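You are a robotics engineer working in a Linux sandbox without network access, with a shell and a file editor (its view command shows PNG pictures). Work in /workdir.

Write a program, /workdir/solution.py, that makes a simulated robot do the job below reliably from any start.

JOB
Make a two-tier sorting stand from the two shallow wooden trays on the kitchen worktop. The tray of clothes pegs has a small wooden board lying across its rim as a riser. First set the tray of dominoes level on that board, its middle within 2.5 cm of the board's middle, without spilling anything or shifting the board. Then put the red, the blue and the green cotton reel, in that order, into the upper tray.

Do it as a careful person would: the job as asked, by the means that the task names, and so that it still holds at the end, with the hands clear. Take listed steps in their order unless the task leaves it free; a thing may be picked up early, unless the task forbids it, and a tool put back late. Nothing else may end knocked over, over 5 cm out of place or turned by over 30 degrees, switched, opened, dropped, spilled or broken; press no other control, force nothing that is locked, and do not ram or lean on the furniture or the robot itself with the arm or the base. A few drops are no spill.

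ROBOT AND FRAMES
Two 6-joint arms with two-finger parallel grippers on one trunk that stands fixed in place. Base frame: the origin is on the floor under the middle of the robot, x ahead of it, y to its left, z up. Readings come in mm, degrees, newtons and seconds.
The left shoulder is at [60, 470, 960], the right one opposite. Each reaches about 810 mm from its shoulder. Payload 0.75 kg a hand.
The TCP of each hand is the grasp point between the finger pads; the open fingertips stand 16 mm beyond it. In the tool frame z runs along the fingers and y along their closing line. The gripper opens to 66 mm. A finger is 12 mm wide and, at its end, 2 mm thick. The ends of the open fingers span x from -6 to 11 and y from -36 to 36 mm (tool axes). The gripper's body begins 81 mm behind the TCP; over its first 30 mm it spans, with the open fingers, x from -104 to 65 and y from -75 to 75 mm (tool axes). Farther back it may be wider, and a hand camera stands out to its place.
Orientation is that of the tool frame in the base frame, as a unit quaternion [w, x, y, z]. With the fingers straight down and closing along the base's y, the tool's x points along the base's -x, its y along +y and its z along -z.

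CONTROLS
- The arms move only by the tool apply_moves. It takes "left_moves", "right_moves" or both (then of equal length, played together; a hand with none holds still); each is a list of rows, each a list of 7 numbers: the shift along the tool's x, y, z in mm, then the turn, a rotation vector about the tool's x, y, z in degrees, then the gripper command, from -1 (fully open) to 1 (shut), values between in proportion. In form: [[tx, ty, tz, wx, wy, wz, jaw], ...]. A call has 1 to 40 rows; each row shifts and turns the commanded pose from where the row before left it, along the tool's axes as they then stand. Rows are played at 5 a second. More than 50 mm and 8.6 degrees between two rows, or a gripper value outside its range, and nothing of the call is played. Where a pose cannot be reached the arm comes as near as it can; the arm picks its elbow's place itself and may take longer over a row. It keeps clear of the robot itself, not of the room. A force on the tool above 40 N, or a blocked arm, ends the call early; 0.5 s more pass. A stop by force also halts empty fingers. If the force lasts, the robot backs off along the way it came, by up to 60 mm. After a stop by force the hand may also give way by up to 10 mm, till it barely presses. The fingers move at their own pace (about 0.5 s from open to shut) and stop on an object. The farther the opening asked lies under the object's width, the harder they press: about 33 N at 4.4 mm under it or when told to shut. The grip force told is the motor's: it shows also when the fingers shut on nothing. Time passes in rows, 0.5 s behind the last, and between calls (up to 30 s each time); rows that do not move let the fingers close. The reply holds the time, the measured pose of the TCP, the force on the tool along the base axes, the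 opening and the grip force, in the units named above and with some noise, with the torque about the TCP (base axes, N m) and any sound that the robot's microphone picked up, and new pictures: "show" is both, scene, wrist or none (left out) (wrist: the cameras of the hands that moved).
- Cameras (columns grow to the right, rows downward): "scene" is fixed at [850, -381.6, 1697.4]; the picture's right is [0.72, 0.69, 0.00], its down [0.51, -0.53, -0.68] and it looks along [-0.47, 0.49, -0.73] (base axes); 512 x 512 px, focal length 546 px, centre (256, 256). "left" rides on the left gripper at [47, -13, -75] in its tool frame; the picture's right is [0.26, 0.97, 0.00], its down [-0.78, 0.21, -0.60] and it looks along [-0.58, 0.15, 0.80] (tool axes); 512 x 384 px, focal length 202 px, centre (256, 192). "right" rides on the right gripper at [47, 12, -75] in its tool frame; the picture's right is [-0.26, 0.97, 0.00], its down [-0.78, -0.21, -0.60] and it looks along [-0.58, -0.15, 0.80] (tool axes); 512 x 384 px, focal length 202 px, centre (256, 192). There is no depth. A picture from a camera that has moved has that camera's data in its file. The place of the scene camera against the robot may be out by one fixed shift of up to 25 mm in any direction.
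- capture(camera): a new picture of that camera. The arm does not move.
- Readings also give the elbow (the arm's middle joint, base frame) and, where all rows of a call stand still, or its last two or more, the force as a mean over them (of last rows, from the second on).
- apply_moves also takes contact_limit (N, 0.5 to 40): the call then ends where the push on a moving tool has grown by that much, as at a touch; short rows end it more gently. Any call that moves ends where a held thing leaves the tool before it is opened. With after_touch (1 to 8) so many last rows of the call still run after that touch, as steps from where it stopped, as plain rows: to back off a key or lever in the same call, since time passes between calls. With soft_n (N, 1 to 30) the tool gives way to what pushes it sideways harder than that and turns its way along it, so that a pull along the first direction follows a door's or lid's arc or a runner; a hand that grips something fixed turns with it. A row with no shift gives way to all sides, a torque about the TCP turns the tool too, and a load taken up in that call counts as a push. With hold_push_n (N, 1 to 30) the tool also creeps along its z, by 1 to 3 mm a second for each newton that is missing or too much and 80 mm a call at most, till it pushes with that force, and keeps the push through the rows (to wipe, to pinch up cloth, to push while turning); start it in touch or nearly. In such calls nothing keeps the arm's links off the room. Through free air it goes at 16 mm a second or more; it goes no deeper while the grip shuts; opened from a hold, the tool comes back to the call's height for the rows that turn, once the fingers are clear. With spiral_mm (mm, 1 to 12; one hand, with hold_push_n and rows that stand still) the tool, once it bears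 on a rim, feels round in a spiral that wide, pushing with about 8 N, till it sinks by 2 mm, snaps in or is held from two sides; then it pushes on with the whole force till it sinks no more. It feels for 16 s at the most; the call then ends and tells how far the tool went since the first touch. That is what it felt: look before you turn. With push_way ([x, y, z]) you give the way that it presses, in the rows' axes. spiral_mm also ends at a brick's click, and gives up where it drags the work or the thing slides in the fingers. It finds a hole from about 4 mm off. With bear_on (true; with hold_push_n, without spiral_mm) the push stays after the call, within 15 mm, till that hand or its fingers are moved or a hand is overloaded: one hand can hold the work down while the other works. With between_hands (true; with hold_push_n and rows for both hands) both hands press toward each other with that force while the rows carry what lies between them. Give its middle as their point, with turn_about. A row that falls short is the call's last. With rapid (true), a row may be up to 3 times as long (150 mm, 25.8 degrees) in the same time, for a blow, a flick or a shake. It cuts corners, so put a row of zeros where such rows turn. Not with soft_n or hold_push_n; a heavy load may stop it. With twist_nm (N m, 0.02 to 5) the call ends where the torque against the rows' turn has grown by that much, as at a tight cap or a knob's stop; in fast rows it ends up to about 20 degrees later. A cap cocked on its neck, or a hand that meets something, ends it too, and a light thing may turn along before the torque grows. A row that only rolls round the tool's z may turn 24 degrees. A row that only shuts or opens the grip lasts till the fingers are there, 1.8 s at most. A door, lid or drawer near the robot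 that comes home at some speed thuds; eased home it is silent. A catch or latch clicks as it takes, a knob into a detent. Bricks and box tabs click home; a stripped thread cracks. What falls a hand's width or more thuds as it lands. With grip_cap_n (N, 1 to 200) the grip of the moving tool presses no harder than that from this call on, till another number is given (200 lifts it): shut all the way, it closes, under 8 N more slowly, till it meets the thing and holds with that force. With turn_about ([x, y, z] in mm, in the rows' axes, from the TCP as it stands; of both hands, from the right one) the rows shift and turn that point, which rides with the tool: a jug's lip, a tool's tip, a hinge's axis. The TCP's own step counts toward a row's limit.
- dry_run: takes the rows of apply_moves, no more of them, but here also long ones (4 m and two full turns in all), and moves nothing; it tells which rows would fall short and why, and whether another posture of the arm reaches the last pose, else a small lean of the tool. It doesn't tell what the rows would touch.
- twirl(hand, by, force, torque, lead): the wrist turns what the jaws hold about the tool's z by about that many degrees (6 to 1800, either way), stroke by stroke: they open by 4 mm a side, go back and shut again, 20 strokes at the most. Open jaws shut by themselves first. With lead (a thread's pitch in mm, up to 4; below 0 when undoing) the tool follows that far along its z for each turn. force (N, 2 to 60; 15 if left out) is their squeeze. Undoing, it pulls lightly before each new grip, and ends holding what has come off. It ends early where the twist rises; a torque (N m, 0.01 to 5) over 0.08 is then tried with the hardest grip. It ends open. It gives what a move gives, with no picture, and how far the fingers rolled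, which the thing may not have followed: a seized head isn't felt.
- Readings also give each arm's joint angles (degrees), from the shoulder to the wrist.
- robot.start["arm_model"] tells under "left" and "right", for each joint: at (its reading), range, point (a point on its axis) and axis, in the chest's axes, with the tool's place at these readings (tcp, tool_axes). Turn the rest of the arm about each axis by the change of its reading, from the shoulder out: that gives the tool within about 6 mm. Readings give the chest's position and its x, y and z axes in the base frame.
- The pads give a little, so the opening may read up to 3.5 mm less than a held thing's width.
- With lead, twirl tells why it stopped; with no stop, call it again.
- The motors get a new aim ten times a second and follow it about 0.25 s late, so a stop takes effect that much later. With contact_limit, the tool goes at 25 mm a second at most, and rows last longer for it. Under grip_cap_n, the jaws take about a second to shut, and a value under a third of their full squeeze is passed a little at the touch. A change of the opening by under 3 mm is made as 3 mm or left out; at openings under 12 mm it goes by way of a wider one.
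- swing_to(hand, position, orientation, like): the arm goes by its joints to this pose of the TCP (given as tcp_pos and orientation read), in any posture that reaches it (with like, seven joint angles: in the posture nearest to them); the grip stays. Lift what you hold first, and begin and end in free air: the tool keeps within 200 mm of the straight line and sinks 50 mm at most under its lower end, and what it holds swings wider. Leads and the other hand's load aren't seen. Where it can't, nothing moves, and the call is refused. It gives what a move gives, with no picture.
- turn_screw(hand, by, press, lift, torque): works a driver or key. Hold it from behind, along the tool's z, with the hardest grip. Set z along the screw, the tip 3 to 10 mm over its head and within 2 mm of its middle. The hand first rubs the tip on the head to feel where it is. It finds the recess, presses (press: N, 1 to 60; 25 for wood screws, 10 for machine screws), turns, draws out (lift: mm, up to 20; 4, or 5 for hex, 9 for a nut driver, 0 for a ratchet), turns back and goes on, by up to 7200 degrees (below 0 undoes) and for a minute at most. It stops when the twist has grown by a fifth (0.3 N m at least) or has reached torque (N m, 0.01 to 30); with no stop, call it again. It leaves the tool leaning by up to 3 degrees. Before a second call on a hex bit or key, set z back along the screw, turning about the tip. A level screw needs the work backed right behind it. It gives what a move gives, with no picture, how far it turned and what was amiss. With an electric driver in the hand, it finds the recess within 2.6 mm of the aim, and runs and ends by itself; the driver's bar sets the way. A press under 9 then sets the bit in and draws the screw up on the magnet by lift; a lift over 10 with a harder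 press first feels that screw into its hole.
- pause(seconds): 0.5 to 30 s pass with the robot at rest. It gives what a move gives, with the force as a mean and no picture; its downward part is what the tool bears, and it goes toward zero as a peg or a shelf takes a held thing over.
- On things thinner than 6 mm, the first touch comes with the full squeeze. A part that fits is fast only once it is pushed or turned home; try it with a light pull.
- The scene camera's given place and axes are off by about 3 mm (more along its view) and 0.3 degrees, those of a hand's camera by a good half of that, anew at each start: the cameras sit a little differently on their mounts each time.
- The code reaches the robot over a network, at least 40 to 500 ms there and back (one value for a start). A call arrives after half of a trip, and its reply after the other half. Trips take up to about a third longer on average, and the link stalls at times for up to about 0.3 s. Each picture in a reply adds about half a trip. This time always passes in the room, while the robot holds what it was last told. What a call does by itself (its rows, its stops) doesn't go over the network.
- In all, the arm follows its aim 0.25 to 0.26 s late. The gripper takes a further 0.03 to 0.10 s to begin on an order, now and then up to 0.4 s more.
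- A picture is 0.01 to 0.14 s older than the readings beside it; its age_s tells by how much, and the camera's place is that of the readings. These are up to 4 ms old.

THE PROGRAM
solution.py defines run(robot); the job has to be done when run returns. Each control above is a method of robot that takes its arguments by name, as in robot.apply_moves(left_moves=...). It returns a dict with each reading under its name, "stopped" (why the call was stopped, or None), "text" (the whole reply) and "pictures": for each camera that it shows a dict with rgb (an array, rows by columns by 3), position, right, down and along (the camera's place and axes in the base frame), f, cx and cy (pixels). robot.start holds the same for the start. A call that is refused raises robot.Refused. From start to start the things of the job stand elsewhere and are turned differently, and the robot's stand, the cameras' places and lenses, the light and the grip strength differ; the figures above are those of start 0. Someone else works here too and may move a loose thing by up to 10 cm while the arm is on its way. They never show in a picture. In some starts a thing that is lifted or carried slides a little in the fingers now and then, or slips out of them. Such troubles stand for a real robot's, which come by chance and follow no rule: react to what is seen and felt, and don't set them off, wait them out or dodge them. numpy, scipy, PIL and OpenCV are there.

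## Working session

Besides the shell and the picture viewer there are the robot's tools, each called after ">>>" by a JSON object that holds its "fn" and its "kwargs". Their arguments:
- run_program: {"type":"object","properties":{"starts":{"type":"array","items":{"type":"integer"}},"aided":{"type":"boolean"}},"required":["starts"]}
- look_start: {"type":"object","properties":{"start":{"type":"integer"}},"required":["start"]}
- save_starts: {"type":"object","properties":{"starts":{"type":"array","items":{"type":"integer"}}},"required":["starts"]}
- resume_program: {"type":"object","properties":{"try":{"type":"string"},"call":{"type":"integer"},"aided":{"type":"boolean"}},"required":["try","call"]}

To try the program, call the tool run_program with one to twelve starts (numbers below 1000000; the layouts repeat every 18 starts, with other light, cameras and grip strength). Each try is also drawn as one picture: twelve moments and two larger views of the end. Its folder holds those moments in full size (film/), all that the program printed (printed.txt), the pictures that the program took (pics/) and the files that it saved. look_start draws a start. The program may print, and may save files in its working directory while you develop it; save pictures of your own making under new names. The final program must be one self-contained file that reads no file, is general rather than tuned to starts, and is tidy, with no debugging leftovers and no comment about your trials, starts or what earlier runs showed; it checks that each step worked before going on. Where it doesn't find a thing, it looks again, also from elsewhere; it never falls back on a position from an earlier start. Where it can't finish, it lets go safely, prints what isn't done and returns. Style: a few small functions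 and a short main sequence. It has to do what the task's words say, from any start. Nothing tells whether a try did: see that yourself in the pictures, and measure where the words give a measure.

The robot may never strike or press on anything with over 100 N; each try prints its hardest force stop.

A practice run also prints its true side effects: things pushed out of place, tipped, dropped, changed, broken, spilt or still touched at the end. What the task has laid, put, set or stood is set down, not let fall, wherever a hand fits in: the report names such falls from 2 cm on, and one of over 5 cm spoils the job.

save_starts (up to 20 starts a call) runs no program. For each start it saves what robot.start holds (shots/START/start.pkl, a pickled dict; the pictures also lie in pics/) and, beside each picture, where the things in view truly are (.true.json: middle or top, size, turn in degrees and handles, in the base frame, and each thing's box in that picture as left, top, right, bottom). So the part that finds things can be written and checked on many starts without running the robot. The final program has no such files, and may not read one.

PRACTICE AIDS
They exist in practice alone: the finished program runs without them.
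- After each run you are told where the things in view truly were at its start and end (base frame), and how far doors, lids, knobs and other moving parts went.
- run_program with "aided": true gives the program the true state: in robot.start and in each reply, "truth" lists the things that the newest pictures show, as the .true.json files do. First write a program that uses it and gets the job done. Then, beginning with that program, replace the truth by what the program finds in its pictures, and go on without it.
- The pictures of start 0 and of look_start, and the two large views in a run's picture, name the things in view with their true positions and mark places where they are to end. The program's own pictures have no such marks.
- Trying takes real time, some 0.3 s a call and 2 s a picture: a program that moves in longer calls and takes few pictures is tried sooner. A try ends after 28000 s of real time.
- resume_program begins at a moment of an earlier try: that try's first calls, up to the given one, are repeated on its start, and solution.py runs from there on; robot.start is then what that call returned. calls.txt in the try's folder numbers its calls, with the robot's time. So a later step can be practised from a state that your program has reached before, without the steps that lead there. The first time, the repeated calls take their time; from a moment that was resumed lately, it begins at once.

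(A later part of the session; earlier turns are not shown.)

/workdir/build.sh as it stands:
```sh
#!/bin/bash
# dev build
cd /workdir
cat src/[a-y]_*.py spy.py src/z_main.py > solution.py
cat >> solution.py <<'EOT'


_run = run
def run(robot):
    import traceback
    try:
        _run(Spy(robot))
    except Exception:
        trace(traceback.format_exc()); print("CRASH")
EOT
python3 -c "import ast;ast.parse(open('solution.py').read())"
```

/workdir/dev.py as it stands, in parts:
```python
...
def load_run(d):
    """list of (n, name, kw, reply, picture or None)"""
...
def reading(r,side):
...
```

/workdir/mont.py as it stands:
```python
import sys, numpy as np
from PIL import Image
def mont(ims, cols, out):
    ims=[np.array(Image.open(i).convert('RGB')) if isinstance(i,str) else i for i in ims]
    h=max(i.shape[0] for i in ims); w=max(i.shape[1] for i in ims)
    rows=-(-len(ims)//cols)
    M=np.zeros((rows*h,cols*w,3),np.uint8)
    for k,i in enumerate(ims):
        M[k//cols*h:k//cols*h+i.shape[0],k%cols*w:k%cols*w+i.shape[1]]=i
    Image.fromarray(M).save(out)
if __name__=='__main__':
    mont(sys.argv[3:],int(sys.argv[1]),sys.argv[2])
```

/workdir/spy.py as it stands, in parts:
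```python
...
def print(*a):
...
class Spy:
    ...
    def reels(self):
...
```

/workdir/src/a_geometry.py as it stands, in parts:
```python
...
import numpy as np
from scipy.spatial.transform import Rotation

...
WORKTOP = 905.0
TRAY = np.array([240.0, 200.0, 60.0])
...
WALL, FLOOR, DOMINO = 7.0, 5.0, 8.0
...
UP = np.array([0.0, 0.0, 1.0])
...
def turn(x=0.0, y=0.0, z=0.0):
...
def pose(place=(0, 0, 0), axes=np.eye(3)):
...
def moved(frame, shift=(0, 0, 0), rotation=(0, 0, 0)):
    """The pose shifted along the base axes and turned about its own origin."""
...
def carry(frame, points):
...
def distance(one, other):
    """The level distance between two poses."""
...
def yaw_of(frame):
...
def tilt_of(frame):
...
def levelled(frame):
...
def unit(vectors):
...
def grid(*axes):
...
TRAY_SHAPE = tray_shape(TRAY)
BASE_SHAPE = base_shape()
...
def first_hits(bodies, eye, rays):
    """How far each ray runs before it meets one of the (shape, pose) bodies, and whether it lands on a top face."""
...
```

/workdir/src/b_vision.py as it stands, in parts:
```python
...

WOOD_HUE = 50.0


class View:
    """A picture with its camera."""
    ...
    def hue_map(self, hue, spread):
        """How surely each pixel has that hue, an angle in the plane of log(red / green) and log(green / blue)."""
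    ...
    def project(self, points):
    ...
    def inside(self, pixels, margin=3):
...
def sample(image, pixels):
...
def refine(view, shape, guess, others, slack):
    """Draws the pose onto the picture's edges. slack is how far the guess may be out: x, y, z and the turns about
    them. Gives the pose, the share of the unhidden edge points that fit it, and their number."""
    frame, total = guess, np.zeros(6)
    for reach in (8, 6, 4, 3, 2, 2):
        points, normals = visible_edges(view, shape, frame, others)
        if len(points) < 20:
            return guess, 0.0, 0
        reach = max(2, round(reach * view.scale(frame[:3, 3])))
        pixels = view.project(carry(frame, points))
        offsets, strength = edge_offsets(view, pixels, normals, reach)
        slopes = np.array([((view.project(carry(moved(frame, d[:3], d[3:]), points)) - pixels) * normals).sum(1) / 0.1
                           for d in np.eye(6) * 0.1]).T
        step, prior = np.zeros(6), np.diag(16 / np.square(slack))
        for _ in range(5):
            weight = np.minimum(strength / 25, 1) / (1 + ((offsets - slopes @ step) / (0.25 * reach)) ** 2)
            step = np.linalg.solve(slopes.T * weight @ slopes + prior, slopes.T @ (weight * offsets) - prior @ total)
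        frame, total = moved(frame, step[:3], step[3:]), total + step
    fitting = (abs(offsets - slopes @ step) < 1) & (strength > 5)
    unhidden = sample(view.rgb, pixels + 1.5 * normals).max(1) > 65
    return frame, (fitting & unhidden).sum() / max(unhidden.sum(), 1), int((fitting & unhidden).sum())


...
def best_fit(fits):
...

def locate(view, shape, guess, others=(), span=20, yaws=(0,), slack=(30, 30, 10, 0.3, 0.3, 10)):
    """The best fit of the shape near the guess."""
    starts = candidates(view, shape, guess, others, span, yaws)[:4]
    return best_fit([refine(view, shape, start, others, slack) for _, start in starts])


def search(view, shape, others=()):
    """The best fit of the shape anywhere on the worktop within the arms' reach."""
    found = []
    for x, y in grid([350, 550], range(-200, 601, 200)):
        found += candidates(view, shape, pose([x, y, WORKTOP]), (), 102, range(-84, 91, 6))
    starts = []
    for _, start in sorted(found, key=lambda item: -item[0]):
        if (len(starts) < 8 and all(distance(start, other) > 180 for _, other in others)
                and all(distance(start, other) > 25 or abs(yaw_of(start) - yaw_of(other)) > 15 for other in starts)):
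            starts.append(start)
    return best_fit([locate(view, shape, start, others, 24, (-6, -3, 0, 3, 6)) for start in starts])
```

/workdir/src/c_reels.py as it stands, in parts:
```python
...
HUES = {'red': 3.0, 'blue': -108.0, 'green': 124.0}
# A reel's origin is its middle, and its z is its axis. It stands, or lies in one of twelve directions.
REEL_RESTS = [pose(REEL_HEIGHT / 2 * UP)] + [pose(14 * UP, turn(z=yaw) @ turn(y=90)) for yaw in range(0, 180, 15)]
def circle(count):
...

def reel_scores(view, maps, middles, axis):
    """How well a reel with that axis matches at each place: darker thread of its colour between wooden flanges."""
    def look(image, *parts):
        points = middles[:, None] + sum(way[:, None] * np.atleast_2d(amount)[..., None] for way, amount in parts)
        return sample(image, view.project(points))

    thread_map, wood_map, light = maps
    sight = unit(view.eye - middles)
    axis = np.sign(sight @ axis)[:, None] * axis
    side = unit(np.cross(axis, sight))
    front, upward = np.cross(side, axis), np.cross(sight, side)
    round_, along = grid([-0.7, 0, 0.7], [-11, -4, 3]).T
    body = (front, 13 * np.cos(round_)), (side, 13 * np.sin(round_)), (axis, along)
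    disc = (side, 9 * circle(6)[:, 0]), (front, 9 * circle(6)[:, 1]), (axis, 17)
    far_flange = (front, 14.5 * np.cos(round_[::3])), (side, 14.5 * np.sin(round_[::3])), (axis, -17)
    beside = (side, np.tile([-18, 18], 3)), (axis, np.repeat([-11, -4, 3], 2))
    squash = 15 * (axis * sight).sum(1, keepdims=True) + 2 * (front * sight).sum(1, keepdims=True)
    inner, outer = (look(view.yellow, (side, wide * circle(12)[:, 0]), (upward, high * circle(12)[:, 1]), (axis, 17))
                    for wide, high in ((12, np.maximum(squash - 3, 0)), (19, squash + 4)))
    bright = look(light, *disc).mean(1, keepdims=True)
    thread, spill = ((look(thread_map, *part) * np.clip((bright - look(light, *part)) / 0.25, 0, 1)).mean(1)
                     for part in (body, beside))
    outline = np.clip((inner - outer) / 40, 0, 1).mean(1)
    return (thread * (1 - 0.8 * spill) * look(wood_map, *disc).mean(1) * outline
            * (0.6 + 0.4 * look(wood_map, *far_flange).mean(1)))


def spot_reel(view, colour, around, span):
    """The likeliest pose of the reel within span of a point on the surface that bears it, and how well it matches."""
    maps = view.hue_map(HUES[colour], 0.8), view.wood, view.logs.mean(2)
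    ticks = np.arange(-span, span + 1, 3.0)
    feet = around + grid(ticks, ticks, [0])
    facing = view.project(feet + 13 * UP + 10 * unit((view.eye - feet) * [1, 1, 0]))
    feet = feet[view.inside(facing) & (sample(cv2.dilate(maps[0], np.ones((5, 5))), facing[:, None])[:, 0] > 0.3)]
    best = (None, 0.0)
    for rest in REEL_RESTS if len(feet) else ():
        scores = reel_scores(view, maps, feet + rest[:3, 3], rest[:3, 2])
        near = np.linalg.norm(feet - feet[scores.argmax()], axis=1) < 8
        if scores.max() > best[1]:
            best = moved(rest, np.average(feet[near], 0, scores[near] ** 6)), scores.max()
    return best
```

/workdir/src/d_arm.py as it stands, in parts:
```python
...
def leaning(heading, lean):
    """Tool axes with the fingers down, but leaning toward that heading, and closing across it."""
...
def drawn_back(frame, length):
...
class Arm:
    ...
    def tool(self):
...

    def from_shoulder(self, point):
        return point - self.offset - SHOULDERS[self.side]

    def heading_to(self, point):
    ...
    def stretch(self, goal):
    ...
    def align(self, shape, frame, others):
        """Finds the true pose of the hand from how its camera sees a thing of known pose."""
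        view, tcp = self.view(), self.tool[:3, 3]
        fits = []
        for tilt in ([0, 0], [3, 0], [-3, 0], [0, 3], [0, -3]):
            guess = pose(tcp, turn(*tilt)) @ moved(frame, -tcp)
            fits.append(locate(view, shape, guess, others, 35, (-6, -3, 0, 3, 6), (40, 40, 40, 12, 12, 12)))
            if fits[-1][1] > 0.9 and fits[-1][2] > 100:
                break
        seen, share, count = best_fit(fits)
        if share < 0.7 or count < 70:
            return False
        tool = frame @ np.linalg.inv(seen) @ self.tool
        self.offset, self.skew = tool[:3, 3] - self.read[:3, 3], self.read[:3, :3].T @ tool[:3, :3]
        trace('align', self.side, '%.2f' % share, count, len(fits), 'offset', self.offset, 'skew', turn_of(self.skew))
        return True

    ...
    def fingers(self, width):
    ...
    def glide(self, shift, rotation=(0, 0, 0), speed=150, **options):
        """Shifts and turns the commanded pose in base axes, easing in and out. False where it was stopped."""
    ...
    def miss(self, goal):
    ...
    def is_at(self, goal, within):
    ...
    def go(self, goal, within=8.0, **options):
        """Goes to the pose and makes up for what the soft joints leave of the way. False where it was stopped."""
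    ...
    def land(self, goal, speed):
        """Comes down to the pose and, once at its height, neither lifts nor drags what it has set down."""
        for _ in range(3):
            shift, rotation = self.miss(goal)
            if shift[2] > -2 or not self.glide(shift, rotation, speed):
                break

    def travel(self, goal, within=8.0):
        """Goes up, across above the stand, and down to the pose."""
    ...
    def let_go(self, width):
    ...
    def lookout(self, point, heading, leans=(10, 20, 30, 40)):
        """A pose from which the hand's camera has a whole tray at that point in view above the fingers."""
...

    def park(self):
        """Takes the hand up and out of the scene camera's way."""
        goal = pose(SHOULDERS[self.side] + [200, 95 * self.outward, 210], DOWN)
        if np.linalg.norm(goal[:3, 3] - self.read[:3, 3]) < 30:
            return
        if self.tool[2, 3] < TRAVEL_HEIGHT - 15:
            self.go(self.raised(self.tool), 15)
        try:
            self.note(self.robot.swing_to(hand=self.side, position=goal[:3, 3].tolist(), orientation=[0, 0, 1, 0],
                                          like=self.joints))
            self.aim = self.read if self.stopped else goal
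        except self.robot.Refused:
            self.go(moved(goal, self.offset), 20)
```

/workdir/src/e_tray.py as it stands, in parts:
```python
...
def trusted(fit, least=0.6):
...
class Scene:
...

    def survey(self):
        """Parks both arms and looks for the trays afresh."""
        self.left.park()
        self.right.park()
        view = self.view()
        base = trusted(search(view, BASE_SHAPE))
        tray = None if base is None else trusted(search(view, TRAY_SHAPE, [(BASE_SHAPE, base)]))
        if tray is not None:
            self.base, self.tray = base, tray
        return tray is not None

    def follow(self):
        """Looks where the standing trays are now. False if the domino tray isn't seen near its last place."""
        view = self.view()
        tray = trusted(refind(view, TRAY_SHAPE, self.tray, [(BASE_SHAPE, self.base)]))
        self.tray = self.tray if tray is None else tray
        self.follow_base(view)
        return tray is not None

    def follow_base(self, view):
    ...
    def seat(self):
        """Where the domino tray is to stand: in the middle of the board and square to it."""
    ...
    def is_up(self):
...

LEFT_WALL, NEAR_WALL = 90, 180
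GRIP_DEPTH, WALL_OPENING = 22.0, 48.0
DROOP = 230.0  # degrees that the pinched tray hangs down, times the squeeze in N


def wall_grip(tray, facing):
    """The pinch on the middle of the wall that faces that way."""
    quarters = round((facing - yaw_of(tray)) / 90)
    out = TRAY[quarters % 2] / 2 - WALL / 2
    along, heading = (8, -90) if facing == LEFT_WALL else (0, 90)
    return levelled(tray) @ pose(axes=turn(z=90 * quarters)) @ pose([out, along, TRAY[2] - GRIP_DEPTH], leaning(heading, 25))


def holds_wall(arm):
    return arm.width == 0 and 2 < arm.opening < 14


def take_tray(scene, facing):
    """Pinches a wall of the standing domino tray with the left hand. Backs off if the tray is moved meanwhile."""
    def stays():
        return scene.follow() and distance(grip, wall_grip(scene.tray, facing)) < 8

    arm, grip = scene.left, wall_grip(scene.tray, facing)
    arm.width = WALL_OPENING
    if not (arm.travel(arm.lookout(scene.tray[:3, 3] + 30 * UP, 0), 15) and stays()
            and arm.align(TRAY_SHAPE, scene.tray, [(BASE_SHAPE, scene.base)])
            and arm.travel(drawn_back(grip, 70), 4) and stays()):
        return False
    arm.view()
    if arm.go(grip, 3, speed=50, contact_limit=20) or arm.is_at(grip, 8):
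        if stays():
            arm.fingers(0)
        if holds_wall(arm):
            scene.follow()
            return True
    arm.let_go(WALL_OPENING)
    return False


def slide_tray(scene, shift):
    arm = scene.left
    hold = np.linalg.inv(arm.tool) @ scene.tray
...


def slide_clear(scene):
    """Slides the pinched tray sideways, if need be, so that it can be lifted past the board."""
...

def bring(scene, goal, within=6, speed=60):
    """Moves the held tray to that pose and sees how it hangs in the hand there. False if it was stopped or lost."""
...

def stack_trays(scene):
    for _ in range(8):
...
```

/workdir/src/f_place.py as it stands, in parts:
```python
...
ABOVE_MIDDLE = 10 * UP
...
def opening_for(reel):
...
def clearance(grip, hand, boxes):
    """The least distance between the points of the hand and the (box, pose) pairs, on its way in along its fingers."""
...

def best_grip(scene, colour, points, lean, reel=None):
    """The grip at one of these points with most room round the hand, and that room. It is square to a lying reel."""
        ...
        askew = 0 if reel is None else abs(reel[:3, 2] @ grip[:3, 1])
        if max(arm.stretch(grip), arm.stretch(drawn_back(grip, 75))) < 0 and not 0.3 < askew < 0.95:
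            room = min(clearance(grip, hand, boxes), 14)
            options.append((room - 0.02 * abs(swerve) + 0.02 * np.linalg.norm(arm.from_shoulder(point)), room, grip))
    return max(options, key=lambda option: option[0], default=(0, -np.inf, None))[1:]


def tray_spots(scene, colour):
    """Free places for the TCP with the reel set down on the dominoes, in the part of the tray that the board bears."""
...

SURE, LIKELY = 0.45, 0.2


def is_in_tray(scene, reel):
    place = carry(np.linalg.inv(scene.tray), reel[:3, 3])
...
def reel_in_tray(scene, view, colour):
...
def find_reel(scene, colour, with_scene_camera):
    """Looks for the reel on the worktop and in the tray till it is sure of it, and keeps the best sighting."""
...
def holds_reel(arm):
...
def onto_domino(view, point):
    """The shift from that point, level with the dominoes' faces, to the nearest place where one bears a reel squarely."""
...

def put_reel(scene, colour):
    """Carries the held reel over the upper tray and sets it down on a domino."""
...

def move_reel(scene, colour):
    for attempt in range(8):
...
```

View /workdir/dbg/b.png

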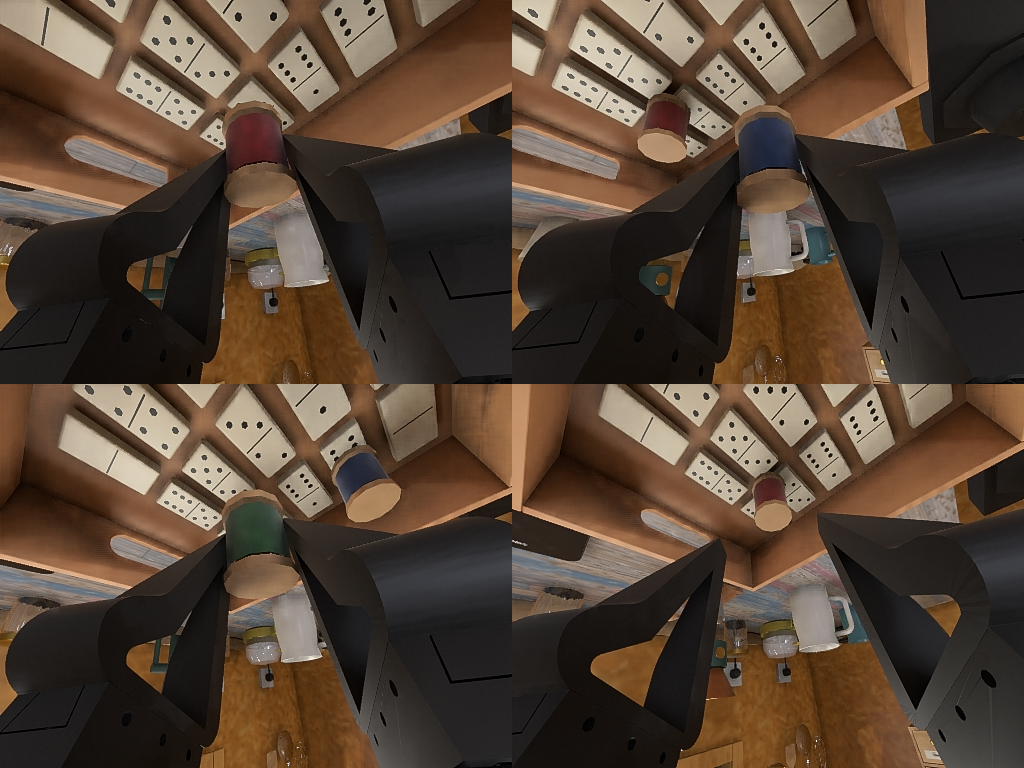

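```bash
cd /workdir; grep -v "fit" runs/010_start37/trace.txt | grep -B2 -A9 "^put" | cut -c1-185 | head -50; grep "^align" runs/010_start37/trace.txt;  cat runs/010_start37/calls.txt | sed -n 44,52p | cut -c1-200
```

```text
 #44 72s r [ 457 -182  937] z [ 19  19 -51] F [-12  -8   1] op 48.0 0  [ 458 -181  924] [ 359 -334  924] [ 328 -262  924]
 #45 73s r [ 458 -181  937] z [ 19  19 -51] F [-11  -7   0] op 27.6 22  [ 458 -179  924] [ 359 -334  924] [ 328 -262  924]
put [18.6 35.7 41.9]
 #46 75s r [ 463 -178 1103] z [ 18  18 -51] F [ -5  -4 -10] op 27.2 22  [ 466 -179 1087]t1 [ 359 -334  924] [ 328 -262  924]
 #47 78s r [ 353   16 1128] z [ 12  25 -50] F [-14 -24 -16] op 27.2 22  [ 358   15 1110]t2 [ 359 -334  924] [ 328 -262  924]
 #48 79s r [ 375   53 1092] z [ 11  25 -51] F [-14 -24 -13] op 27.2 22  [ 377   49 1058]t2 [ 359 -334  924] [ 328 -262  924]
 #49 capture right 
domino [14. -8.  0.] 0.94 58.0 172.0
 #50 81s r [ 393   54 1032] z [ 10  23 -51] F [-15 -24 -12] op 27.2 22 stopped in row 6 (right hand): the force on the tool passed its limit at 40 N (the readings are from after the sto
      TEXT stops so far: 1, the hardest at 40 N
      TEXT stopped in row 6 (right hand): the force on the tool passed its limit at 40 N (the readings are from after the stop); the commanded pose is now the measured one
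 #51 82s r [ 393   54 1036] z [ 10  24 -51] F [-19 -26 -12] op 48.0 0  [ 398   54 1013] [ 359 -334  924] [ 328 -262  924]
--
 #62 98s r [ 358 -333  936] z [ 22  15 -51] F [-2  1  9] op 27.2 22  [ 398   54 1013] [ 358 -332  924] [ 328 -262  924]
      TEXT stops so far: 1, the hardest at 40 N
put [-35.1  54.6  42. ]
 #63 100s r [ 361 -333 1101] z [ 20  14 -52] F [ 0 -2 -9] op 27.2 22  [ 398   54 1013] [ 363 -337 1090]t1 [ 328 -262  924]
      TEXT stops so far: 1, the hardest at 40 N
 #64 104s r [ 309   44 1118] z [  9  26 -50] F [-13 -26 -17] op 27.2 22  [ 398   54 1013] [ 314   43 1104]t2 [ 328 -262  924]
      TEXT stops so far: 1, the hardest at 40 N
 #65 105s r [ 320   71 1089] z [  8  25 -51] F [-15 -27 -16] op 27.2 22  [ 398   54 1013] [ 325   69 1074]t1 [ 328 -262  924]
      TEXT stops so far: 1, the hardest at 40 N
 #66 capture right 
domino [-12.   6.   0.] 0.92 66.0 175.75
 #67 107s r [ 316   85 1030] z [  8  24 -51] F [16 28 12] op 26.8 22  [ 398   54 1013] [ 321   83 1013]t1 [ 328 -262  924]
--
 #84 128s r [ 326 -260  936] z [ 18  19 -51] F [-3 -2  5] op 27.6 23  [ 398   54 1013] [ 317   79 1013] [ 326 -260  924]
      TEXT stops so far: 1, the hardest at 40 N
put [ 0.  0. 42.]
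 #85 130s r [ 330 -258 1103] z [ 16  18 -52] F [ 0  0 -9] op 27.6 22  [ 398   54 1013] [ 317   79 1013] [ 334 -262 1091]t1
      TEXT stops so far: 1, the hardest at 40 N
 #86 133s r [ 356   16 1117] z [ 11  25 -50] F [-14 -24 -16] op 27.2 22  [ 398   54 1013] [ 317   79 1013] [ 361   14 1104]t2
      TEXT stops so far: 1, the hardest at 40 N
 #87 134s r [ 357   20 1082] z [ 10  24 -51] F [11 18 10] op 27.2 22  [ 398   54 1013] [ 317   79 1013] [ 361   17 1068]t1
      TEXT stops so far: 1, the hardest at 40 N
 #88 capture right 
domino [-16.  -2.   0.] 0.88 58.0 194.0
 #89 136s r [ 345   20 1036] z [ 10  23 -51] F [15 23  6] op 26.8 22  [ 398   54 1013] [ 317   79 1013] [ 349   17 1023]t1
align left 0.97 243 1 offset [13.7 12.8  5.5] skew [-2.1  1.3  0.5]
align right 0.86 213 5 offset [23.1  2.1  4.8] skew [ 3.6  2.4 -4. ]
44 71.7 s apply_moves
45 73.2 s apply_moves
46 75.4 s apply_moves
47 77.7 s apply_moves
48 78.8 s apply_moves
49 78.9 s capture
50 81.0 s apply_moves
51 82.5 s apply_moves
52 84.4 s apply_moves
```

```bash
cd /workdir; cat > t23.py <<'EOT'
from dev import *
def trace(*a): pass
for d in sorted(glob.glob('runs/010_start*')):
    R=load_run(d); last=None
    for n,name,kw,r,p in R:
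        if 'right_opening' in r: last=r
        if p is not None and kw['camera']=='right' and 18<last['right_opening']<35 and last['right_finger_force']>10:
            v=View(p); tool=reading(last,'right'); out=[]
            for c in HUES:
                maps = v.hue_map(HUES[c], 0.8), v.wood, v.logs.mean(2)
                mids=tool[:3,3]+grid(range(-15,16,3),range(-15,16,3),range(-44,9,2))
                s=reel_scores(v,maps,mids,UP); out.append((s.max(),c,mids[s.argmax()]-tool[:3,3]))
            s,c,m=max(out,key=lambda o:o[0])
            tr=[np.array(t['centre'])-tool[:3,3] for t in r['truth'] if t['name']=='cotton reel']
            tr=min(tr,key=np.linalg.norm)
            print(d[-2:],n,c,'%.2f'%s,m,'truth',tr,p.get('age_s'))
EOT
python3 t23.py
```

```text
37 49 red 0.76 [ -3.   0. -14.] truth [  2.3  -4.3 -37.2] 0.029
37 66 blue 1.00 [  0.   3. -10.] truth [  4.6  -1.4 -14.9] 0.045
37 88 green 0.57 [  0.   3. -10.] truth [  4.   -2.6 -14.5] 0.031
38 55 red 0.86 [ -3.  -3. -12.] truth [ -2.8 -10.2  -5.6] 0.056
38 81 blue 0.83 [  0.   0. -14.] truth [-1.2 -8.5 -5.9] 0.043
38 104 green 0.51 [-6. -6. -8.] truth [-2.8 -9.6 -5.9] 0.046
39 51 red 0.93 [  6.   3. -16.] truth [-0.7 -6.  -9.8] 0.038
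39 76 blue 0.99 [ 0.  0. -8.] truth [-1.4 -4.8 -7.8] 0.038
39 98 green 0.70 [  3.   0. -12.] truth [-0.7 -5.9 -9.9] 0.047
40 71 red 0.89 [  3.   0. -14.] truth [  2.7   0.6 -10.1] 0.039
40 95 blue 0.96 [  3.   0. -16.] truth [ 0.1 -1.7 -8.4] 0.03
40 117 green 0.69 [  0.   0. -16.] truth [ 0.  -0.5 -9.5] 0.04
41 48 red 0.80 [-3. -3. -6.] truth [-2.4 -3.4 -1. ] 0.04
41 69 blue 1.00 [  0.   0. -12.] truth [-2.5 -2.3 -5.9] 0.046
41 88 green 0.48 [  3.   0. -18.] truth [-4.3 -3.  -6.9] 0.023
```

```bash
cd /workdir; cat > t24.py <<'EOT'
from dev import *
from scipy.optimize import minimize
def trace(*a): pass
R=load_run('runs/010_start37'); last=None
ims=[]
for n,name,kw,r,p in R:
    if 'right_opening' in r: last=r
    if n in (49,66,88):
        v=View(p); tool=reading(last,'right')
        print(n,'cam in tool',(v.eye-tool[:3,3])@tool[:3,:3])
        im=np.array(p['rgb']).copy()
        for t in r['truth']:
            c=np.array(t['centre'])
            if 'domino' in t['name'] and 'box' not in t['name']:
                q=v.project(c+grid([-12,12],[-24,24],[4])[[0,1,3,2]])
                cv2.polylines(im,[q.astype(np.int32)],True,(0,255,0))
            if t['name']=='cotton reel':
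                for z in (-19,19):
                    q=v.project(c+np.c_[15*circle(20),np.full(20,z)])
                    cv2.polylines(im,[q.astype(np.int32)],True,(255,255,0))
        ims.append(im)
mont(ims,2,'dbg/b.png')
EOT
python3 t24.py
```

```text
49 cam in tool [ 48.1  12.1 -71.1]
66 cam in tool [ 46.7  12.5 -74.7]
88 cam in tool [ 47.4  12.5 -74.5]
```

View /workdir/dbg/b.png

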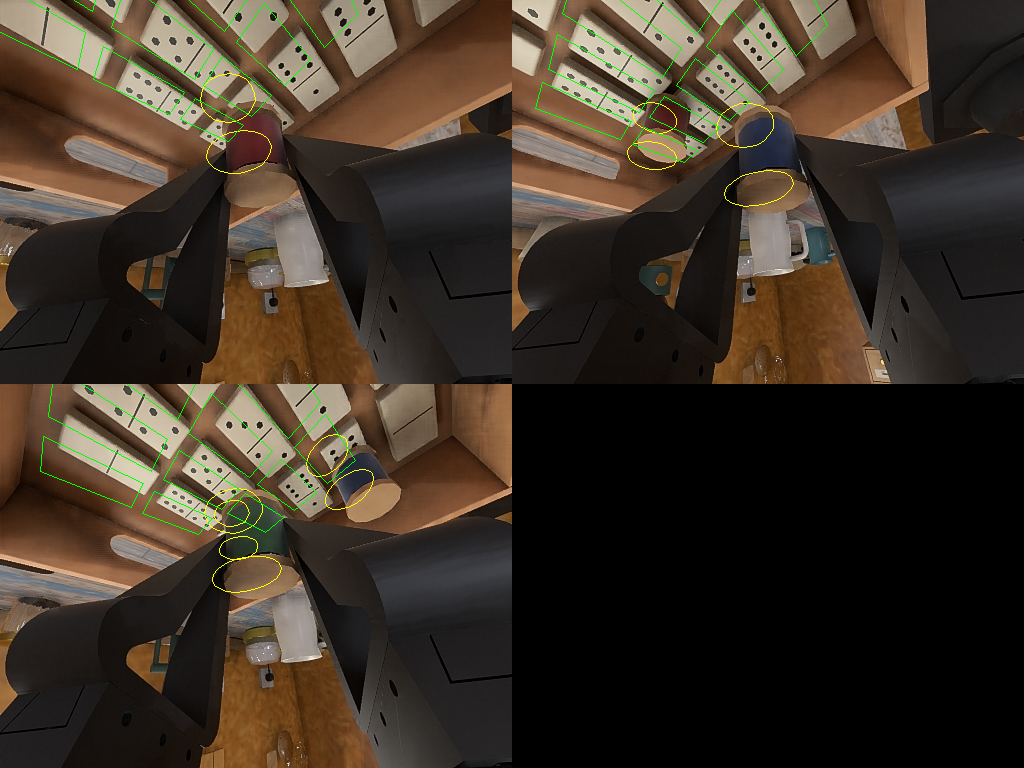

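```bash
cd /workdir; cat > t25.py <<'EOT'
from dev import *
from scipy.optimize import minimize
def trace(*a): pass
for d in ['runs/010_start37','runs/010_start38']:
  R=load_run(d); last=None; doms={}
  for n,name,kw,r,p in R:
    if 'right_opening' in r: last=r
    for t in r.get('truth') or []:
        if 'domino' in t['name'] and 'box' not in t['name']: doms[t['name']]=np.array(t['centre'])
    if p is not None and kw['camera']=='right' and 18<last['right_opening']<35 and last['right_finger_force']>10:
        v=View(p); tool=reading(last,'right'); tcp=tool[:3,3]
        C=np.array(list(doms.values()))+[0,0,4]
        g=grid(np.arange(-16,17,2.),np.arange(-27,28,3.),[0]); lab=((abs(g[:,0])<11.5)&(abs(g[:,1])<23.5))*1.0
        P=(C[:,None]+g).reshape(-1,3); L=np.tile(lab,len(C))
        b=cv2.morphologyEx(v.rgb[...,2],cv2.MORPH_CLOSE,np.ones((11,11)))
        def cost(x,s):
            q=v.project((P-tcp)@turn(*x[3:]).T+tcp+x[:3]); ok=v.inside(q)&(q[:,1]<130)
            val=sample(B,q[None])[0][ok]
            return -np.corrcoef(val,L[ok])[0,1] if ok.sum()>300 else 0
        best=[]
        for x0 in grid([-8,8],[-8,8],[-5,10,25],[0],[0],[0]):
            B=cv2.GaussianBlur(b,(0,0),3)
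            o=minimize(cost,x0,args=(0,),method='Nelder-Mead',options=dict(initial_simplex=np.vstack([x0,x0+np.diag([5,5,5,3,3,3])]),maxfev=900))
            best.append((o.fun,o.x))
        f,x=min(best,key=lambda b:b[0]); print(d[-2:],n,'%.2f'%f,'hand true minus read',-x)
EOT
python3 t25.py
```

```text
37 49 -0.73 hand true minus read [  4.2  -0.7 -21.1  -6.4  -1.7   1.7]
37 66 -0.74 hand true minus read [ 9.8 -0.7 -3.9 -4.3 -1.7  2.9]
37 88 -0.68 hand true minus read [ 9.  -0.2 -3.5 -4.8 -1.7  2.9]
38 55 -0.83 hand true minus read [ -2.5 -13.6   4.2   6.1  -3.1   2.1]
38 81 -0.72 hand true minus read [ 8.8  4.9  1.2 -6.1  3.3  0.6]
38 104 -0.61 hand true minus read [ 4.9  1.3  0.5 -3.7  1.4  0.5]
```

```bash
cd /workdir; cat > t26.py <<'EOT'
from dev import *
for d in sorted(glob.glob('runs/0%s_start*'%sys.argv[1])):
    log=pickle.load(open(d+'/log.pkl','rb')); out=[]
    for n,name,kw,r in log:
        if 'right_opening' in r and name=='apply_moves':
            if 18<r['right_opening']<35 and r['right_finger_force']>10:
                tool=reading(r,'right')
                tr=[np.array(t['centre'])-tool[:3,3] for t in r['truth'] if t['name']=='cotton reel']
                if tr:
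                    tr=min(tr,key=np.linalg.norm); out.append('%d'%tr[2])
            elif out and out[-1]!='|': out.append('|')
    print(d[5:],' '.join(out))
EOT
python3 t26.py '[01][0789]'; python3 - <<'EOT'
import pickle
log=pickle.load(open('/workdir/runs/010_start37/log.pkl','rb'))
for n,name,kw,r in log:
    if n in (46,47,48,50,64,65,67): print(n,r['time_s'],r['right_joint angles'],r['right_elbow'],r['right_tcp_pos'])
EOT
```

```text
007_start11 
007_start3 
008_start0 -3 -3 -2 4 -2 -2 0 0 -1 -1 -2 | -6 3 0 1 1 1 1 |
008_start10 -10 -10 -10 -11 -2 -10 | -9 -9 -10 -11 -10 -10 -11 -11 | -10 -10 -11 -11 -10 -11 -10 -11 |
008_start7 -7 -7 -7 -7 -7 -7 -7 | -8 -7 -7 -6 -6 -6 -7 -7 | -5 -6 -5 -5 -5 -4 -5 -5 |
008_start9 -9 -9 -7 -7 -7 -7 -7 -7 | -9 -13 -13 -16 -15 -17 -16 -16 -16 -16 | -9 -9 -11 -10 -11 |
009_start1 -14 -11 | -14 -10 | -15 -11 |
009_start16 -7 2 | -5 0 | -6 -1 |
009_start32 -4 -4 | -5 0 | -5 -5 |
009_start5 -7 -8 |
010_start36 
010_start37 -13 -15 -17 -34 -17 | -11 -11 -14 -14 -17 -17 -16 -16 -16 -17 | -11 -11 -13 -13 -13 -13 -13 -13 -13 |
010_start38 -6 -7 -6 -6 -6 -5 -6 -6 -6 -6 | -6 -5 -5 -5 -5 -5 -5 -6 -5 | -7 -6 -6 -5 -6 -6 -6 -6 -6 -6 |
010_start39 -8 -8 -9 -8 -8 -9 -8 -8 -8 | -7 -8 -7 -8 -7 -8 -8 -7 -7 | -8 -7 -9 -8 -9 -9 -8 -8 -9 -9 |
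010_start40 -8 -8 -10 -10 -9 -10 -10 -10 -9 | -10 -10 -9 -8 -8 -8 -9 -8 -9 -9 | -10 -10 -8 -9 -9 -9 -8 -9 -9 -9 |
010_start41 -3 -3 -1 -1 -2 -2 -1 -2 | -4 -4 -4 -4 -4 -4 -4 | -5 -5 -5 -4 -5 -4 -4 -4 |
46 75.4 [33.8, 10.7, 0.0, 72.0, 5.5, 71.9, -0.9] [155.0, -407.2, 1244.0] [463.4, -178.3, 1102.8]
47 77.7 [57.5, 26.9, 0.0, 43.3, 4.0, 81.0, 2.4] [161.1, -311.0, 1200.9] [352.9, 16.0, 1127.5]
48 78.8 [57.6, 42.1, 0.0, 23.0, 4.2, 87.1, 2.5] [191.0, -263.0, 1143.0] [374.7, 53.3, 1092.2]
50 81.0 [56.0, 40.5, 0.0, 37.8, 5.1, 76.0, 0.1] [193.9, -270.9, 1150.0] [393.0, 54.1, 1031.7]
64 103.5 [62.8, 28.1, 0.0, 43.0, 4.0, 81.0, 3.0] [149.1, -297.9, 1197.1] [308.9, 43.9, 1118.3]
65 104.6 [62.8, 36.4, 0.0, 34.2, 4.5, 82.1, 2.1] [163.1, -269.0, 1165.9] [320.4, 71.4, 1088.9]
67 106.6 [64.0, 36.4, 0.0, 45.5, 3.7, 71.9, 2.5] [159.1, -267.1, 1165.9] [316.5, 84.8, 1030.0]
```

```bash
cd /workdir; python3 - <<'EOT'
s=open('src/a_geometry.py').read()
s=s.replace("from scipy.spatial","from scipy.optimize import minimize\nfrom scipy.spatial")
open('src/a_geometry.py','w').write(s)

s=open('src/b_vision.py').read()
s=s.replace("slack=(30, 30, 10, 0.3, 0.3, 10)):","slack=FIRM):")
s=s.replace("def search(view, shape, others=()):","def search(view, shape, others=(), slack=FIRM):").replace("(-6, -3, 0, 3, 6)) for start","(-6, -3, 0, 3, 6), slack) for start")
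s=s.replace("WOOD_HUE = 50.0\n","""WOOD_HUE = 50.0
# How far a pose may be out, as x, y, z and the turns about them: in the scene camera and in that of a hand.
FIRM, LOOSE = (30, 30, 10, 0.3, 0.3, 10), (40, 40, 40, 12, 12, 12)
""")
s=s.replace('''    """Draws the pose onto the picture's edges. slack is how far the guess may be out: x, y, z and the turns about
    them. Gives the pose, the share of the unhidden edge points that fit it, and their number."""''','''    """Draws the guess onto the picture's edges. Gives the pose, and the share and number of edge points that fit."""''')
open('src/b_vision.py','w').write(s)

s=open('src/d_arm.py').read()
s=s.replace("(40, 40, 40, 12, 12, 12)","LOOSE")
s=s.replace('''        tool = frame @ np.linalg.inv(seen) @ self.tool
        self.offset, self.skew = tool[:3, 3] - self.read[:3, 3], self.read[:3, :3].T @ tool[:3, :3]
''','''        self.is_truly_at(frame @ np.linalg.inv(seen) @ self.tool)
''')
s=s.replace('''    def from_shoulder(''','''    def is_truly_at(self, tool):
        self.offset, self.skew = tool[:3, 3] - self.read[:3, 3], self.read[:3, :3].T @ tool[:3, :3]

    def from_shoulder(''',1)
s=s.replace('''            if shift[2] > -2 or not self.glide(shift, rotation, speed):
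                break
''','''            if shift[2] > (-8 if self.stopped else -2):
                break
            self.glide(shift, rotation, speed)
''')
open('src/d_arm.py','w').write(s)

s=open('src/e_tray.py').read()
a=s.index("    def survey("); b=s.index("    def follow(self)")
s=s[:a]+'''    def park(self):
        self.left.park()
        self.right.park()

    def find(self, shape, others, parked):
        """Finds a tray in the picture with the arms parked. Failing that, the hands' cameras tell where to look."""
        frame = trusted(search(parked, shape, others))
        for arm, y in ((self.left, 300), (self.right, -30), (self.left, 100)):
            if frame is not None:
                break
            point = np.array([400, y, WORKTOP + 120])
            arm.travel(arm.lookout(point, arm.heading_to(point)), 20)
            hint = search(arm.view(), shape, others, LOOSE)[0]
            if hint is not None:
                guess = pose([*hint[:2, 3], WORKTOP], turn(z=yaw_of(hint)))
                frame = trusted(best_fit(locate(view, shape, guess, others, 60, range(-12, 13, 4))
                                         for view in (parked, self.view())))
            arm.park()
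        return frame

    def survey(self):
        """Looks for both trays afresh."""
        self.park()
        view = self.view()
        base = self.find(BASE_SHAPE, [], view)
        tray = None if base is None else self.find(TRAY_SHAPE, [(BASE_SHAPE, base)], view)
        if tray is not None:
            self.base, self.tray = base, tray
        return tray is not None

'''+s[b:]
a=s.index("LEFT_WALL, NEAR_WALL"); b=s.index("def slide_tray")
s=s[:a]+'''LEFT_WALL, NEAR_WALL = 90, 180
GRIP_DEPTH, SAFE_DEPTH = 29.0, 17.0
WALL_OPENING, WALL_FIT = 48.0, 13.0
DROOP = 200.0  # degrees that the pinched tray hangs down, times the squeeze in N


def wall_grip(tray, facing, depth=GRIP_DEPTH):
    """The pinch on the middle of the wall that faces that way."""
    quarters = round((facing - yaw_of(tray)) / 90)
    out = TRAY[quarters % 2] / 2 - WALL / 2
    along, heading = (8, -90) if facing == LEFT_WALL else (0, 90)
    return levelled(tray) @ pose(axes=turn(z=90 * quarters)) @ pose([out, along, TRAY[2] - depth], leaning(heading, 25))


def holds_wall(arm):
    return arm.width == 0 and 2 < arm.opening < 14


def take_tray(scene, facing):
    """Pinches a wall of the standing domino tray with the left hand. Backs off if the tray is moved meanwhile."""
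    def stays():
        return scene.follow() and distance(astride, wall_grip(scene.tray, facing)) < 8

    arm, astride = scene.left, wall_grip(scene.tray, facing, 13)
    arm.width = WALL_OPENING
    if not (arm.travel(arm.lookout(scene.tray[:3, 3] + 30 * UP, 0), 15) and stays()
            and arm.align(TRAY_SHAPE, scene.tray, [(BASE_SHAPE, scene.base)])
            and arm.travel(drawn_back(astride, 60), 4) and stays()):
        return False
    if (arm.go(astride, 3, speed=50, contact_limit=20) or arm.is_at(astride, 8)) and stays():
        arm.fingers(WALL_FIT)
        arm.land(moved(astride, (13 - GRIP_DEPTH) * UP), 25)
        arm.fingers(0)
        if holds_wall(arm):
            scene.follow()
            return True
    arm.let_go(30)
    return False


'''+s[b:]
a=s.index("def bring("); b=s.index("def stack_trays")
s=s[:a]+'''def domino_shades(view):
    """The pattern of light and dark in a picture from the hand, and where the black fingers don't hide it."""
    clear = cv2.erode(cv2.dilate(view.rgb.max(2), np.ones((13, 13))), np.ones((25, 25))) > 60
    return cv2.GaussianBlur(view.logs[..., 2], (0, 0), 3), clear.astype(np.float32)


class Pinch:
    """The domino tray in the left hand. How it hangs there shows in where the hand's camera sees the dominoes."""

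    def __init__(self, scene):
        self.scene, self.arm, self.camera = scene, scene.left, scene.left.view()
        self.home, self.first_tool = scene.tray, self.arm.tool
        self.pivot = pose(carry(self.first_tool, [0, 0, 5]), self.home[:3, :3])
        self.points = carry(self.home, grid(range(-108, 109, 3), range(-87, 88, 3), [FLOOR + DOMINO]))
        sights = self.points - self.camera.eye
        depth, _ = first_hits([(TRAY_SHAPE, self.home)], self.camera.eye, unit(sights))
        self.points = self.points[depth > np.linalg.norm(sights, axis=1)]
        self.slip = np.zeros(6)
        self.shades, self.clear = self.seen(domino_shades(self.camera), self.slip)
        self.slip[3:] = unit(np.cross(UP, carry(np.linalg.inv(self.pivot), self.home[:3, 3])))
        self.slip *= DROOP / max(self.arm.squeeze, 15)

    def slipped(self, slip):
        return self.pivot @ pose(slip[:3], turn(*slip[3:])) @ np.linalg.inv(self.pivot)

    def seen(self, maps, slip):
        pixels = self.camera.project(carry(self.slipped(slip), self.points))
        return sample(maps[0], pixels), sample(maps[1], pixels) * self.camera.inside(pixels)

    @property
    def hold(self):
        return np.linalg.inv(self.first_tool) @ self.slipped(self.slip) @ self.home

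    @property
    def depth(self):
        return TRAY[2] - np.linalg.inv(self.hold)[2, 3]

    def watch(self):
        """Measures how far the tray has slid and sagged in the fingers."""
        def misfit(slip):
            shades, clear = self.seen(maps, slip)
            spread = np.cov(shades, self.shades, aweights=clear * self.clear + 1e-6)
            overlap = clear @ self.clear / (self.clear.sum() + 1)
            return (slip @ self.across) ** 2 / 200 - min(2 * overlap, 1) * spread[0, 1] / np.sqrt(spread[0, 0] * spread[1, 1])

        maps = domino_shades(self.arm.view())
        self.across = np.append(self.first_tool[:3, 1] @ self.home[:3, :3], [0, 0, 0])
        starts = [self.slip * [1, 1, 1, k, k, k] - slide * np.eye(6)[2] for slide in (0, 8, 16, 24) for k in (0.2, 1.2)]
        best = min((minimize(misfit, start, method='Nelder-Mead',
                             options={'initial_simplex': start + 3 * np.eye(7, 6), 'xatol': 0.2, 'fatol': 0.002})
                    for start in starts), key=lambda result: result.fun)
        if best.fun < -0.6:
            self.slip = best.x
        trace('watch %.2f' % -best.fun, best.x, 'depth %.0f' % self.depth)

    def bring(self, goal, within=6, speed=60):
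        """Moves the tray to that pose and sees where it has got to. False if it was stopped or lost."""
        arm, scene = self.arm, self.scene
        arrived = arm.go(goal @ np.linalg.inv(self.hold), within, speed=speed)
        if not holds_wall(arm):
            return False
        self.watch()
        view = scene.view()
        seen = trusted(locate(view, TRAY_SHAPE, arm.tool @ self.hold, [(BASE_SHAPE, scene.base)], 18, (-4, 0, 4),
                              (20, 20, 6, 6, 6, 10)), 0.5)
        if seen is not None:
            arm.is_truly_at(seen @ np.linalg.inv(self.hold))
        scene.tray = arm.tool @ self.hold
        scene.follow_base(view)
        return arrived

    def set_down(self, height):
        """Lowers the tray till its foot is at that height, turning the hand back as the tray stops hanging in it."""
        arm, scene = self.arm, self.scene
        resting = pose([*scene.tray[:2, 3], height], turn(z=yaw_of(scene.tray)))
        goal = resting @ np.linalg.inv(self.hold)
        arm.land(moved(goal, -2 * UP, unit(np.cross(UP, goal[:3, 1])) * np.degrees(np.arcsin(goal[2, 1]))), 25)
        scene.tray = resting


def carry_to_seat(scene, pinch):
    """Lifts the tray, keeps it level and brings it just above the middle of the board. False if it has to go back."""
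    home = levelled(pinch.home)
    for rise, speed in ((20, 30), (scene.seat()[2, 3] + 42 - home[2, 3], 60)):
        if not pinch.bring(moved(home, rise * UP), speed=speed) or pinch.depth < SAFE_DEPTH:
            return False
    if not any(pinch.bring(moved(scene.seat(), 42 * UP), 8) for _ in range(2) if holds_wall(pinch.arm)):
        return False
    for _ in range(3):
        pinch.bring(moved(scene.seat(), 18 * UP), 5, 40)
        if not holds_wall(pinch.arm) or distance(scene.tray, scene.seat()) < 7 and tilt_of(scene.tray) < 3:
            break
    return holds_wall(pinch.arm)


def lift_onto_board(scene):
    arm = scene.left
    if not take_tray(scene, LEFT_WALL):
        return
    if not scene.is_up():
        slide_clear(scene)
    pinch = Pinch(scene)
    if carry_to_seat(scene, pinch):
        pinch.set_down(scene.seat()[2, 3])
    elif holds_wall(arm):
        if distance(scene.tray, pinch.home) > 15:
            pinch.bring(pose([*pinch.home[:2, 3], scene.tray[2, 3]], pinch.home[:3, :3]))
        pinch.set_down(pinch.home[2, 3])
    arm.let_go(30)
    arm.park()


'''+s[b:]
open('src/e_tray.py','w').write(s)

s=open('src/c_reels.py').read()
s=s.replace('''def reel_scores(view, maps,''','''def reel_maps(view, colour):
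    return view.hue_map(HUES[colour], 0.8), view.wood, view.logs.mean(2)


def reel_scores(view, maps,''')
s=s.replace("    maps = view.hue_map(HUES[colour], 0.8), view.wood, view.logs.mean(2)\n    ticks = np.arange(-span, span + 1, 3.0)","    maps, ticks = reel_maps(view, colour), np.arange(-span, span + 1, 3.0)")
s+='''

def reel_slide(view, colour, reel):
    """How far below that pose the reel hangs in the fingers."""
    shifts = grid([-3, 0, 3], [-3, 0, 3], range(-26, 7, 2))
    scores = reel_scores(view, reel_maps(view, colour), reel[:3, 3] + shifts, reel[:3, 2])
    trace('slide', colour, '%.2f' % scores.max(), np.average(shifts, 0, scores ** 6 + 1e-12))
    return -np.average(shifts[:, 2], 0, scores ** 6) if scores.max() > LIKELY else 0.0

'''
s=s.replace("# A reel's origin","SURE, LIKELY = 0.45, 0.2\n# A reel's origin")
open('src/c_reels.py','w').write(s)

s=open('src/f_place.py').read()
s=s.replace("SURE, LIKELY = 0.45, 0.2\n\n\n","")
s=s.replace('''        if max(arm.stretch(grip), arm.stretch(drawn_back(grip, 75))) < 0 and not 0.3 < askew < 0.95:
            room = min(clearance(grip, hand, boxes), 14)
            options.append((room - 0.02 * abs(swerve) + 0.02 * np.linalg.norm(arm.from_shoulder(point)), room, grip))
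''','''        if max(arm.stretch(grip), arm.stretch(drawn_back(grip, 75))) < 0 and not 0.3 < askew < 0.95:
            room = min(clearance(grip, hand, boxes), 14)
            strain = max(arm.stretch(hover_over(grip)) + 15, 0)
            far = np.linalg.norm(arm.from_shoulder(point))
            options.append((room - 0.02 * abs(swerve) + 0.02 * far - 0.1 * strain, room, grip))
''')
s=s.replace('''def best_grip(''','''def hover_over(grip):
    return drawn_back(moved(grip, 50 * UP), 15)


def best_grip(''')
a=s.index("def put_reel("); b=s.index("def move_reel")
s=s[:a]+'''def lower_reel(scene, colour, put, hold):
    """Sets the held reel down from its hover over that place, on the nearest domino and allowing for any slide."""
    arm = scene.right
    view = arm.view()
    put = moved(put, onto_domino(view, np.array([*put[:2, 3], scene.tray[2, 3] + FLOOR + DOMINO]))
                + reel_slide(view, colour, arm.tool @ hold) * UP)
    arm.go(moved(put, 48 * UP), 6, speed=50)
    arm.glide(*arm.miss(moved(put, 24 * UP)), speed=40)
    arm.land(moved(put, -2 * UP), 25)


def put_reel(scene, colour):
    """Sets the held reel into the upper tray or, if the hand can't get there, back where it was."""
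    arm, reel, taken = scene.right, scene.reels[colour], scene.right.tool
    hold = np.linalg.inv(taken) @ pose(taken[:3, 3] - ABOVE_MIDDLE, reel[:3, :3])
    _, put = best_grip(scene, colour, tray_spots(scene, colour), 180 - tilt_of(taken))
    trace('put', None if put is None else put[:3, 3] - scene.tray[:3, 3])
    arrived = put is not None and any(arm.travel(hover_over(put), 8) for _ in range(3) if holds_reel(arm))
    if arrived and holds_reel(arm):
        lower_reel(scene, colour, put, hold)
    elif holds_reel(arm):
        arm.travel(moved(taken, 25 * UP))
        arm.land(taken, 25)
    was_held, scene.reels[colour] = holds_reel(arm), arm.tool @ hold
    arm.let_go(opening_for(reel))
    seen, score = reel_in_tray(scene, arm.view(), colour)
    if score > LIKELY:
        scene.reels[colour] = seen
    elif not find_reel(scene, colour, True) and not was_held:
        del scene.reels[colour]


'''+s[b:]
open('src/f_place.py','w').write(s)
EOT
./build.sh; grep -n "def travel" -A4 src/d_arm.py
```

```text
126:    def travel(self, goal, within=8.0):
127-        """Goes up, across above the stand, and down to the pose."""
128-        stages = (self.raised(self.tool), 20), (self.raised(goal), 15), (goal, within)
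129-        return all(self.is_at(stage, near) or self.go(stage, near) for stage, near in stages)
130-
```

>>> {"fn": "run_program", "kwargs": {"starts": [40,36], "aided": true}}

```text
start 40: the program ran to its end; ended at 159 s after 112 calls; force stops 0; side effects: none; picture: runs/013_start40/film.png
truly, at the start (base frame, mm): domino box middle [359.0, 340.0, 935.0], turned -90.0 degrees; bare bread board middle [370.0, -30.0, 973.0], turned -90.0 degrees; cotton reel middle [501.0, -182.0, 924.0], turned -32.0 degrees; cotton reel middle [328.0, -357.0, 924.0], turned 62.0 degrees; cotton reel middle [336.0, -197.0, 924.0], turned -93.0 degrees; clothes peg middle [264.0, 12.0, 916.0], turned -95.0 degrees; clothes peg middle [292.0, 12.0, 916.0], turned -85.0 degrees; clothes peg middle [319.0, 13.0, 916.0], turned -96.0 degrees; peg box middle [370.0, -30.0, 935.0], turned -90.0 degrees; clothes peg middle [403.0, 15.0, 916.0], turned -92.0 degrees; clothes peg middle [264.0, -73.0, 916.0], turned -86.0 degrees; clothes peg middle [290.0, -75.0, 916.0], turned -86.0 degrees; clothes peg middle [319.0, -75.0, 916.0], turned -94.0 degrees; clothes peg middle [434.0, 13.0, 916.0], turned -92.0 degrees; clothes peg middle [403.0, -70.0, 916.0], turned -93.0 degrees; clothes peg middle [462.0, 12.0, 916.0], turned -85.0 degrees
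truly, at the end (base frame, mm): domino box middle [371.0, -31.0, 1011.0], turned -91.0 degrees; bare bread board middle [370.0, -30.0, 973.0], turned -90.0 degrees; cotton reel middle [395.0, 27.0, 1013.0], turned -57.0 degrees; cotton reel middle [422.0, -33.0, 1013.0], turned 73.0 degrees; cotton reel middle [343.0, 15.0, 1013.0], turned -77.0 degrees; Pepper drawer middle [179.0, 905.0, 1340.0], slid to 0.0 (shut 0.0, open 101.0); batter jug middle [578.0, 672.0, 965.0], turned 20.0 degrees; mug middle [571.0, -423.0, 948.0], turned -170.0 degrees; water jug middle [586.0, 404.0, 985.0], turned -10.0 degrees; Paprika drawer middle [61.0, 905.0, 1340.0], slid to 0.0 (shut 0.0, open 101.0); enamel bowl middle [635.0, -660.0, 945.0], turned 180.0 degrees
truly, parts that move: Pepper drawer slides from 0 (shut) to 101 (open) mm: 0 at the start, 0 to 0 on the way, 0 at the end; Paprika drawer slides from 0 (shut) to 101 (open) mm: 0 at the start, 0 to 0 on the way, 0 at the end; kitchen scale tare button slides from 0 (shut) to 2 (open) mm: -0 at the start, -0 to -0 on the way, -0 at the end

start 36: the program ran to its end; ended at 170 s after 127 calls; force stops 0; side effects: none; picture: runs/013_start36/film.png
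truly, at the start (base frame, mm): domino box middle [542.0, 239.0, 935.0], turned -90.0 degrees; bare bread board middle [520.0, 20.0, 973.0], turned -90.0 degrees; cotton reel middle [558.0, -225.0, 924.0], turned -59.0 degrees; cotton reel middle [467.0, -213.0, 924.0], turned 51.0 degrees; cotton reel middle [623.0, -176.0, 924.0], turned -45.0 degrees; clothes peg middle [440.0, -25.0, 916.0], turned -86.0 degrees; clothes peg middle [469.0, -25.0, 916.0], turned -94.0 degrees; clothes peg middle [500.0, -22.0, 916.0], turned -93.0 degrees; peg box middle [520.0, 20.0, 935.0], turned -90.0 degrees; clothes peg middle [580.0, -21.0, 916.0], turned -94.0 degrees; 0-4 domino middle [451.0, 184.0, 914.0], turned -90.0 degrees; clothes peg middle [612.0, -21.0, 916.0], turned -88.0 degrees; clothes peg middle [584.0, 63.0, 916.0], turned -92.0 degrees; 1-4 domino middle [485.0, 183.0, 914.0], turned -90.0 degrees
truly, at the end (base frame, mm): domino box middle [515.0, 16.0, 1011.0], turned -93.0 degrees; bare bread board middle [520.0, 20.0, 973.0], turned -90.0 degrees; cotton reel middle [541.0, 0.0, 1013.0], turned -28.0 degrees; cotton reel middle [490.0, 38.0, 1013.0], turned 90.0 degrees; cotton reel middle [466.0, -5.0, 1013.0], turned 14.0 degrees
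truly, parts that move: kitchen scale tare button slides from 0 (shut) to 2 (open) mm: -0 at the start, -0 to -0 on the way, -0 at the end; Pepper drawer slides from 0 (shut) to 101 (open) mm: 0 at the start, 0 to 0 on the way, 0 at the end
```

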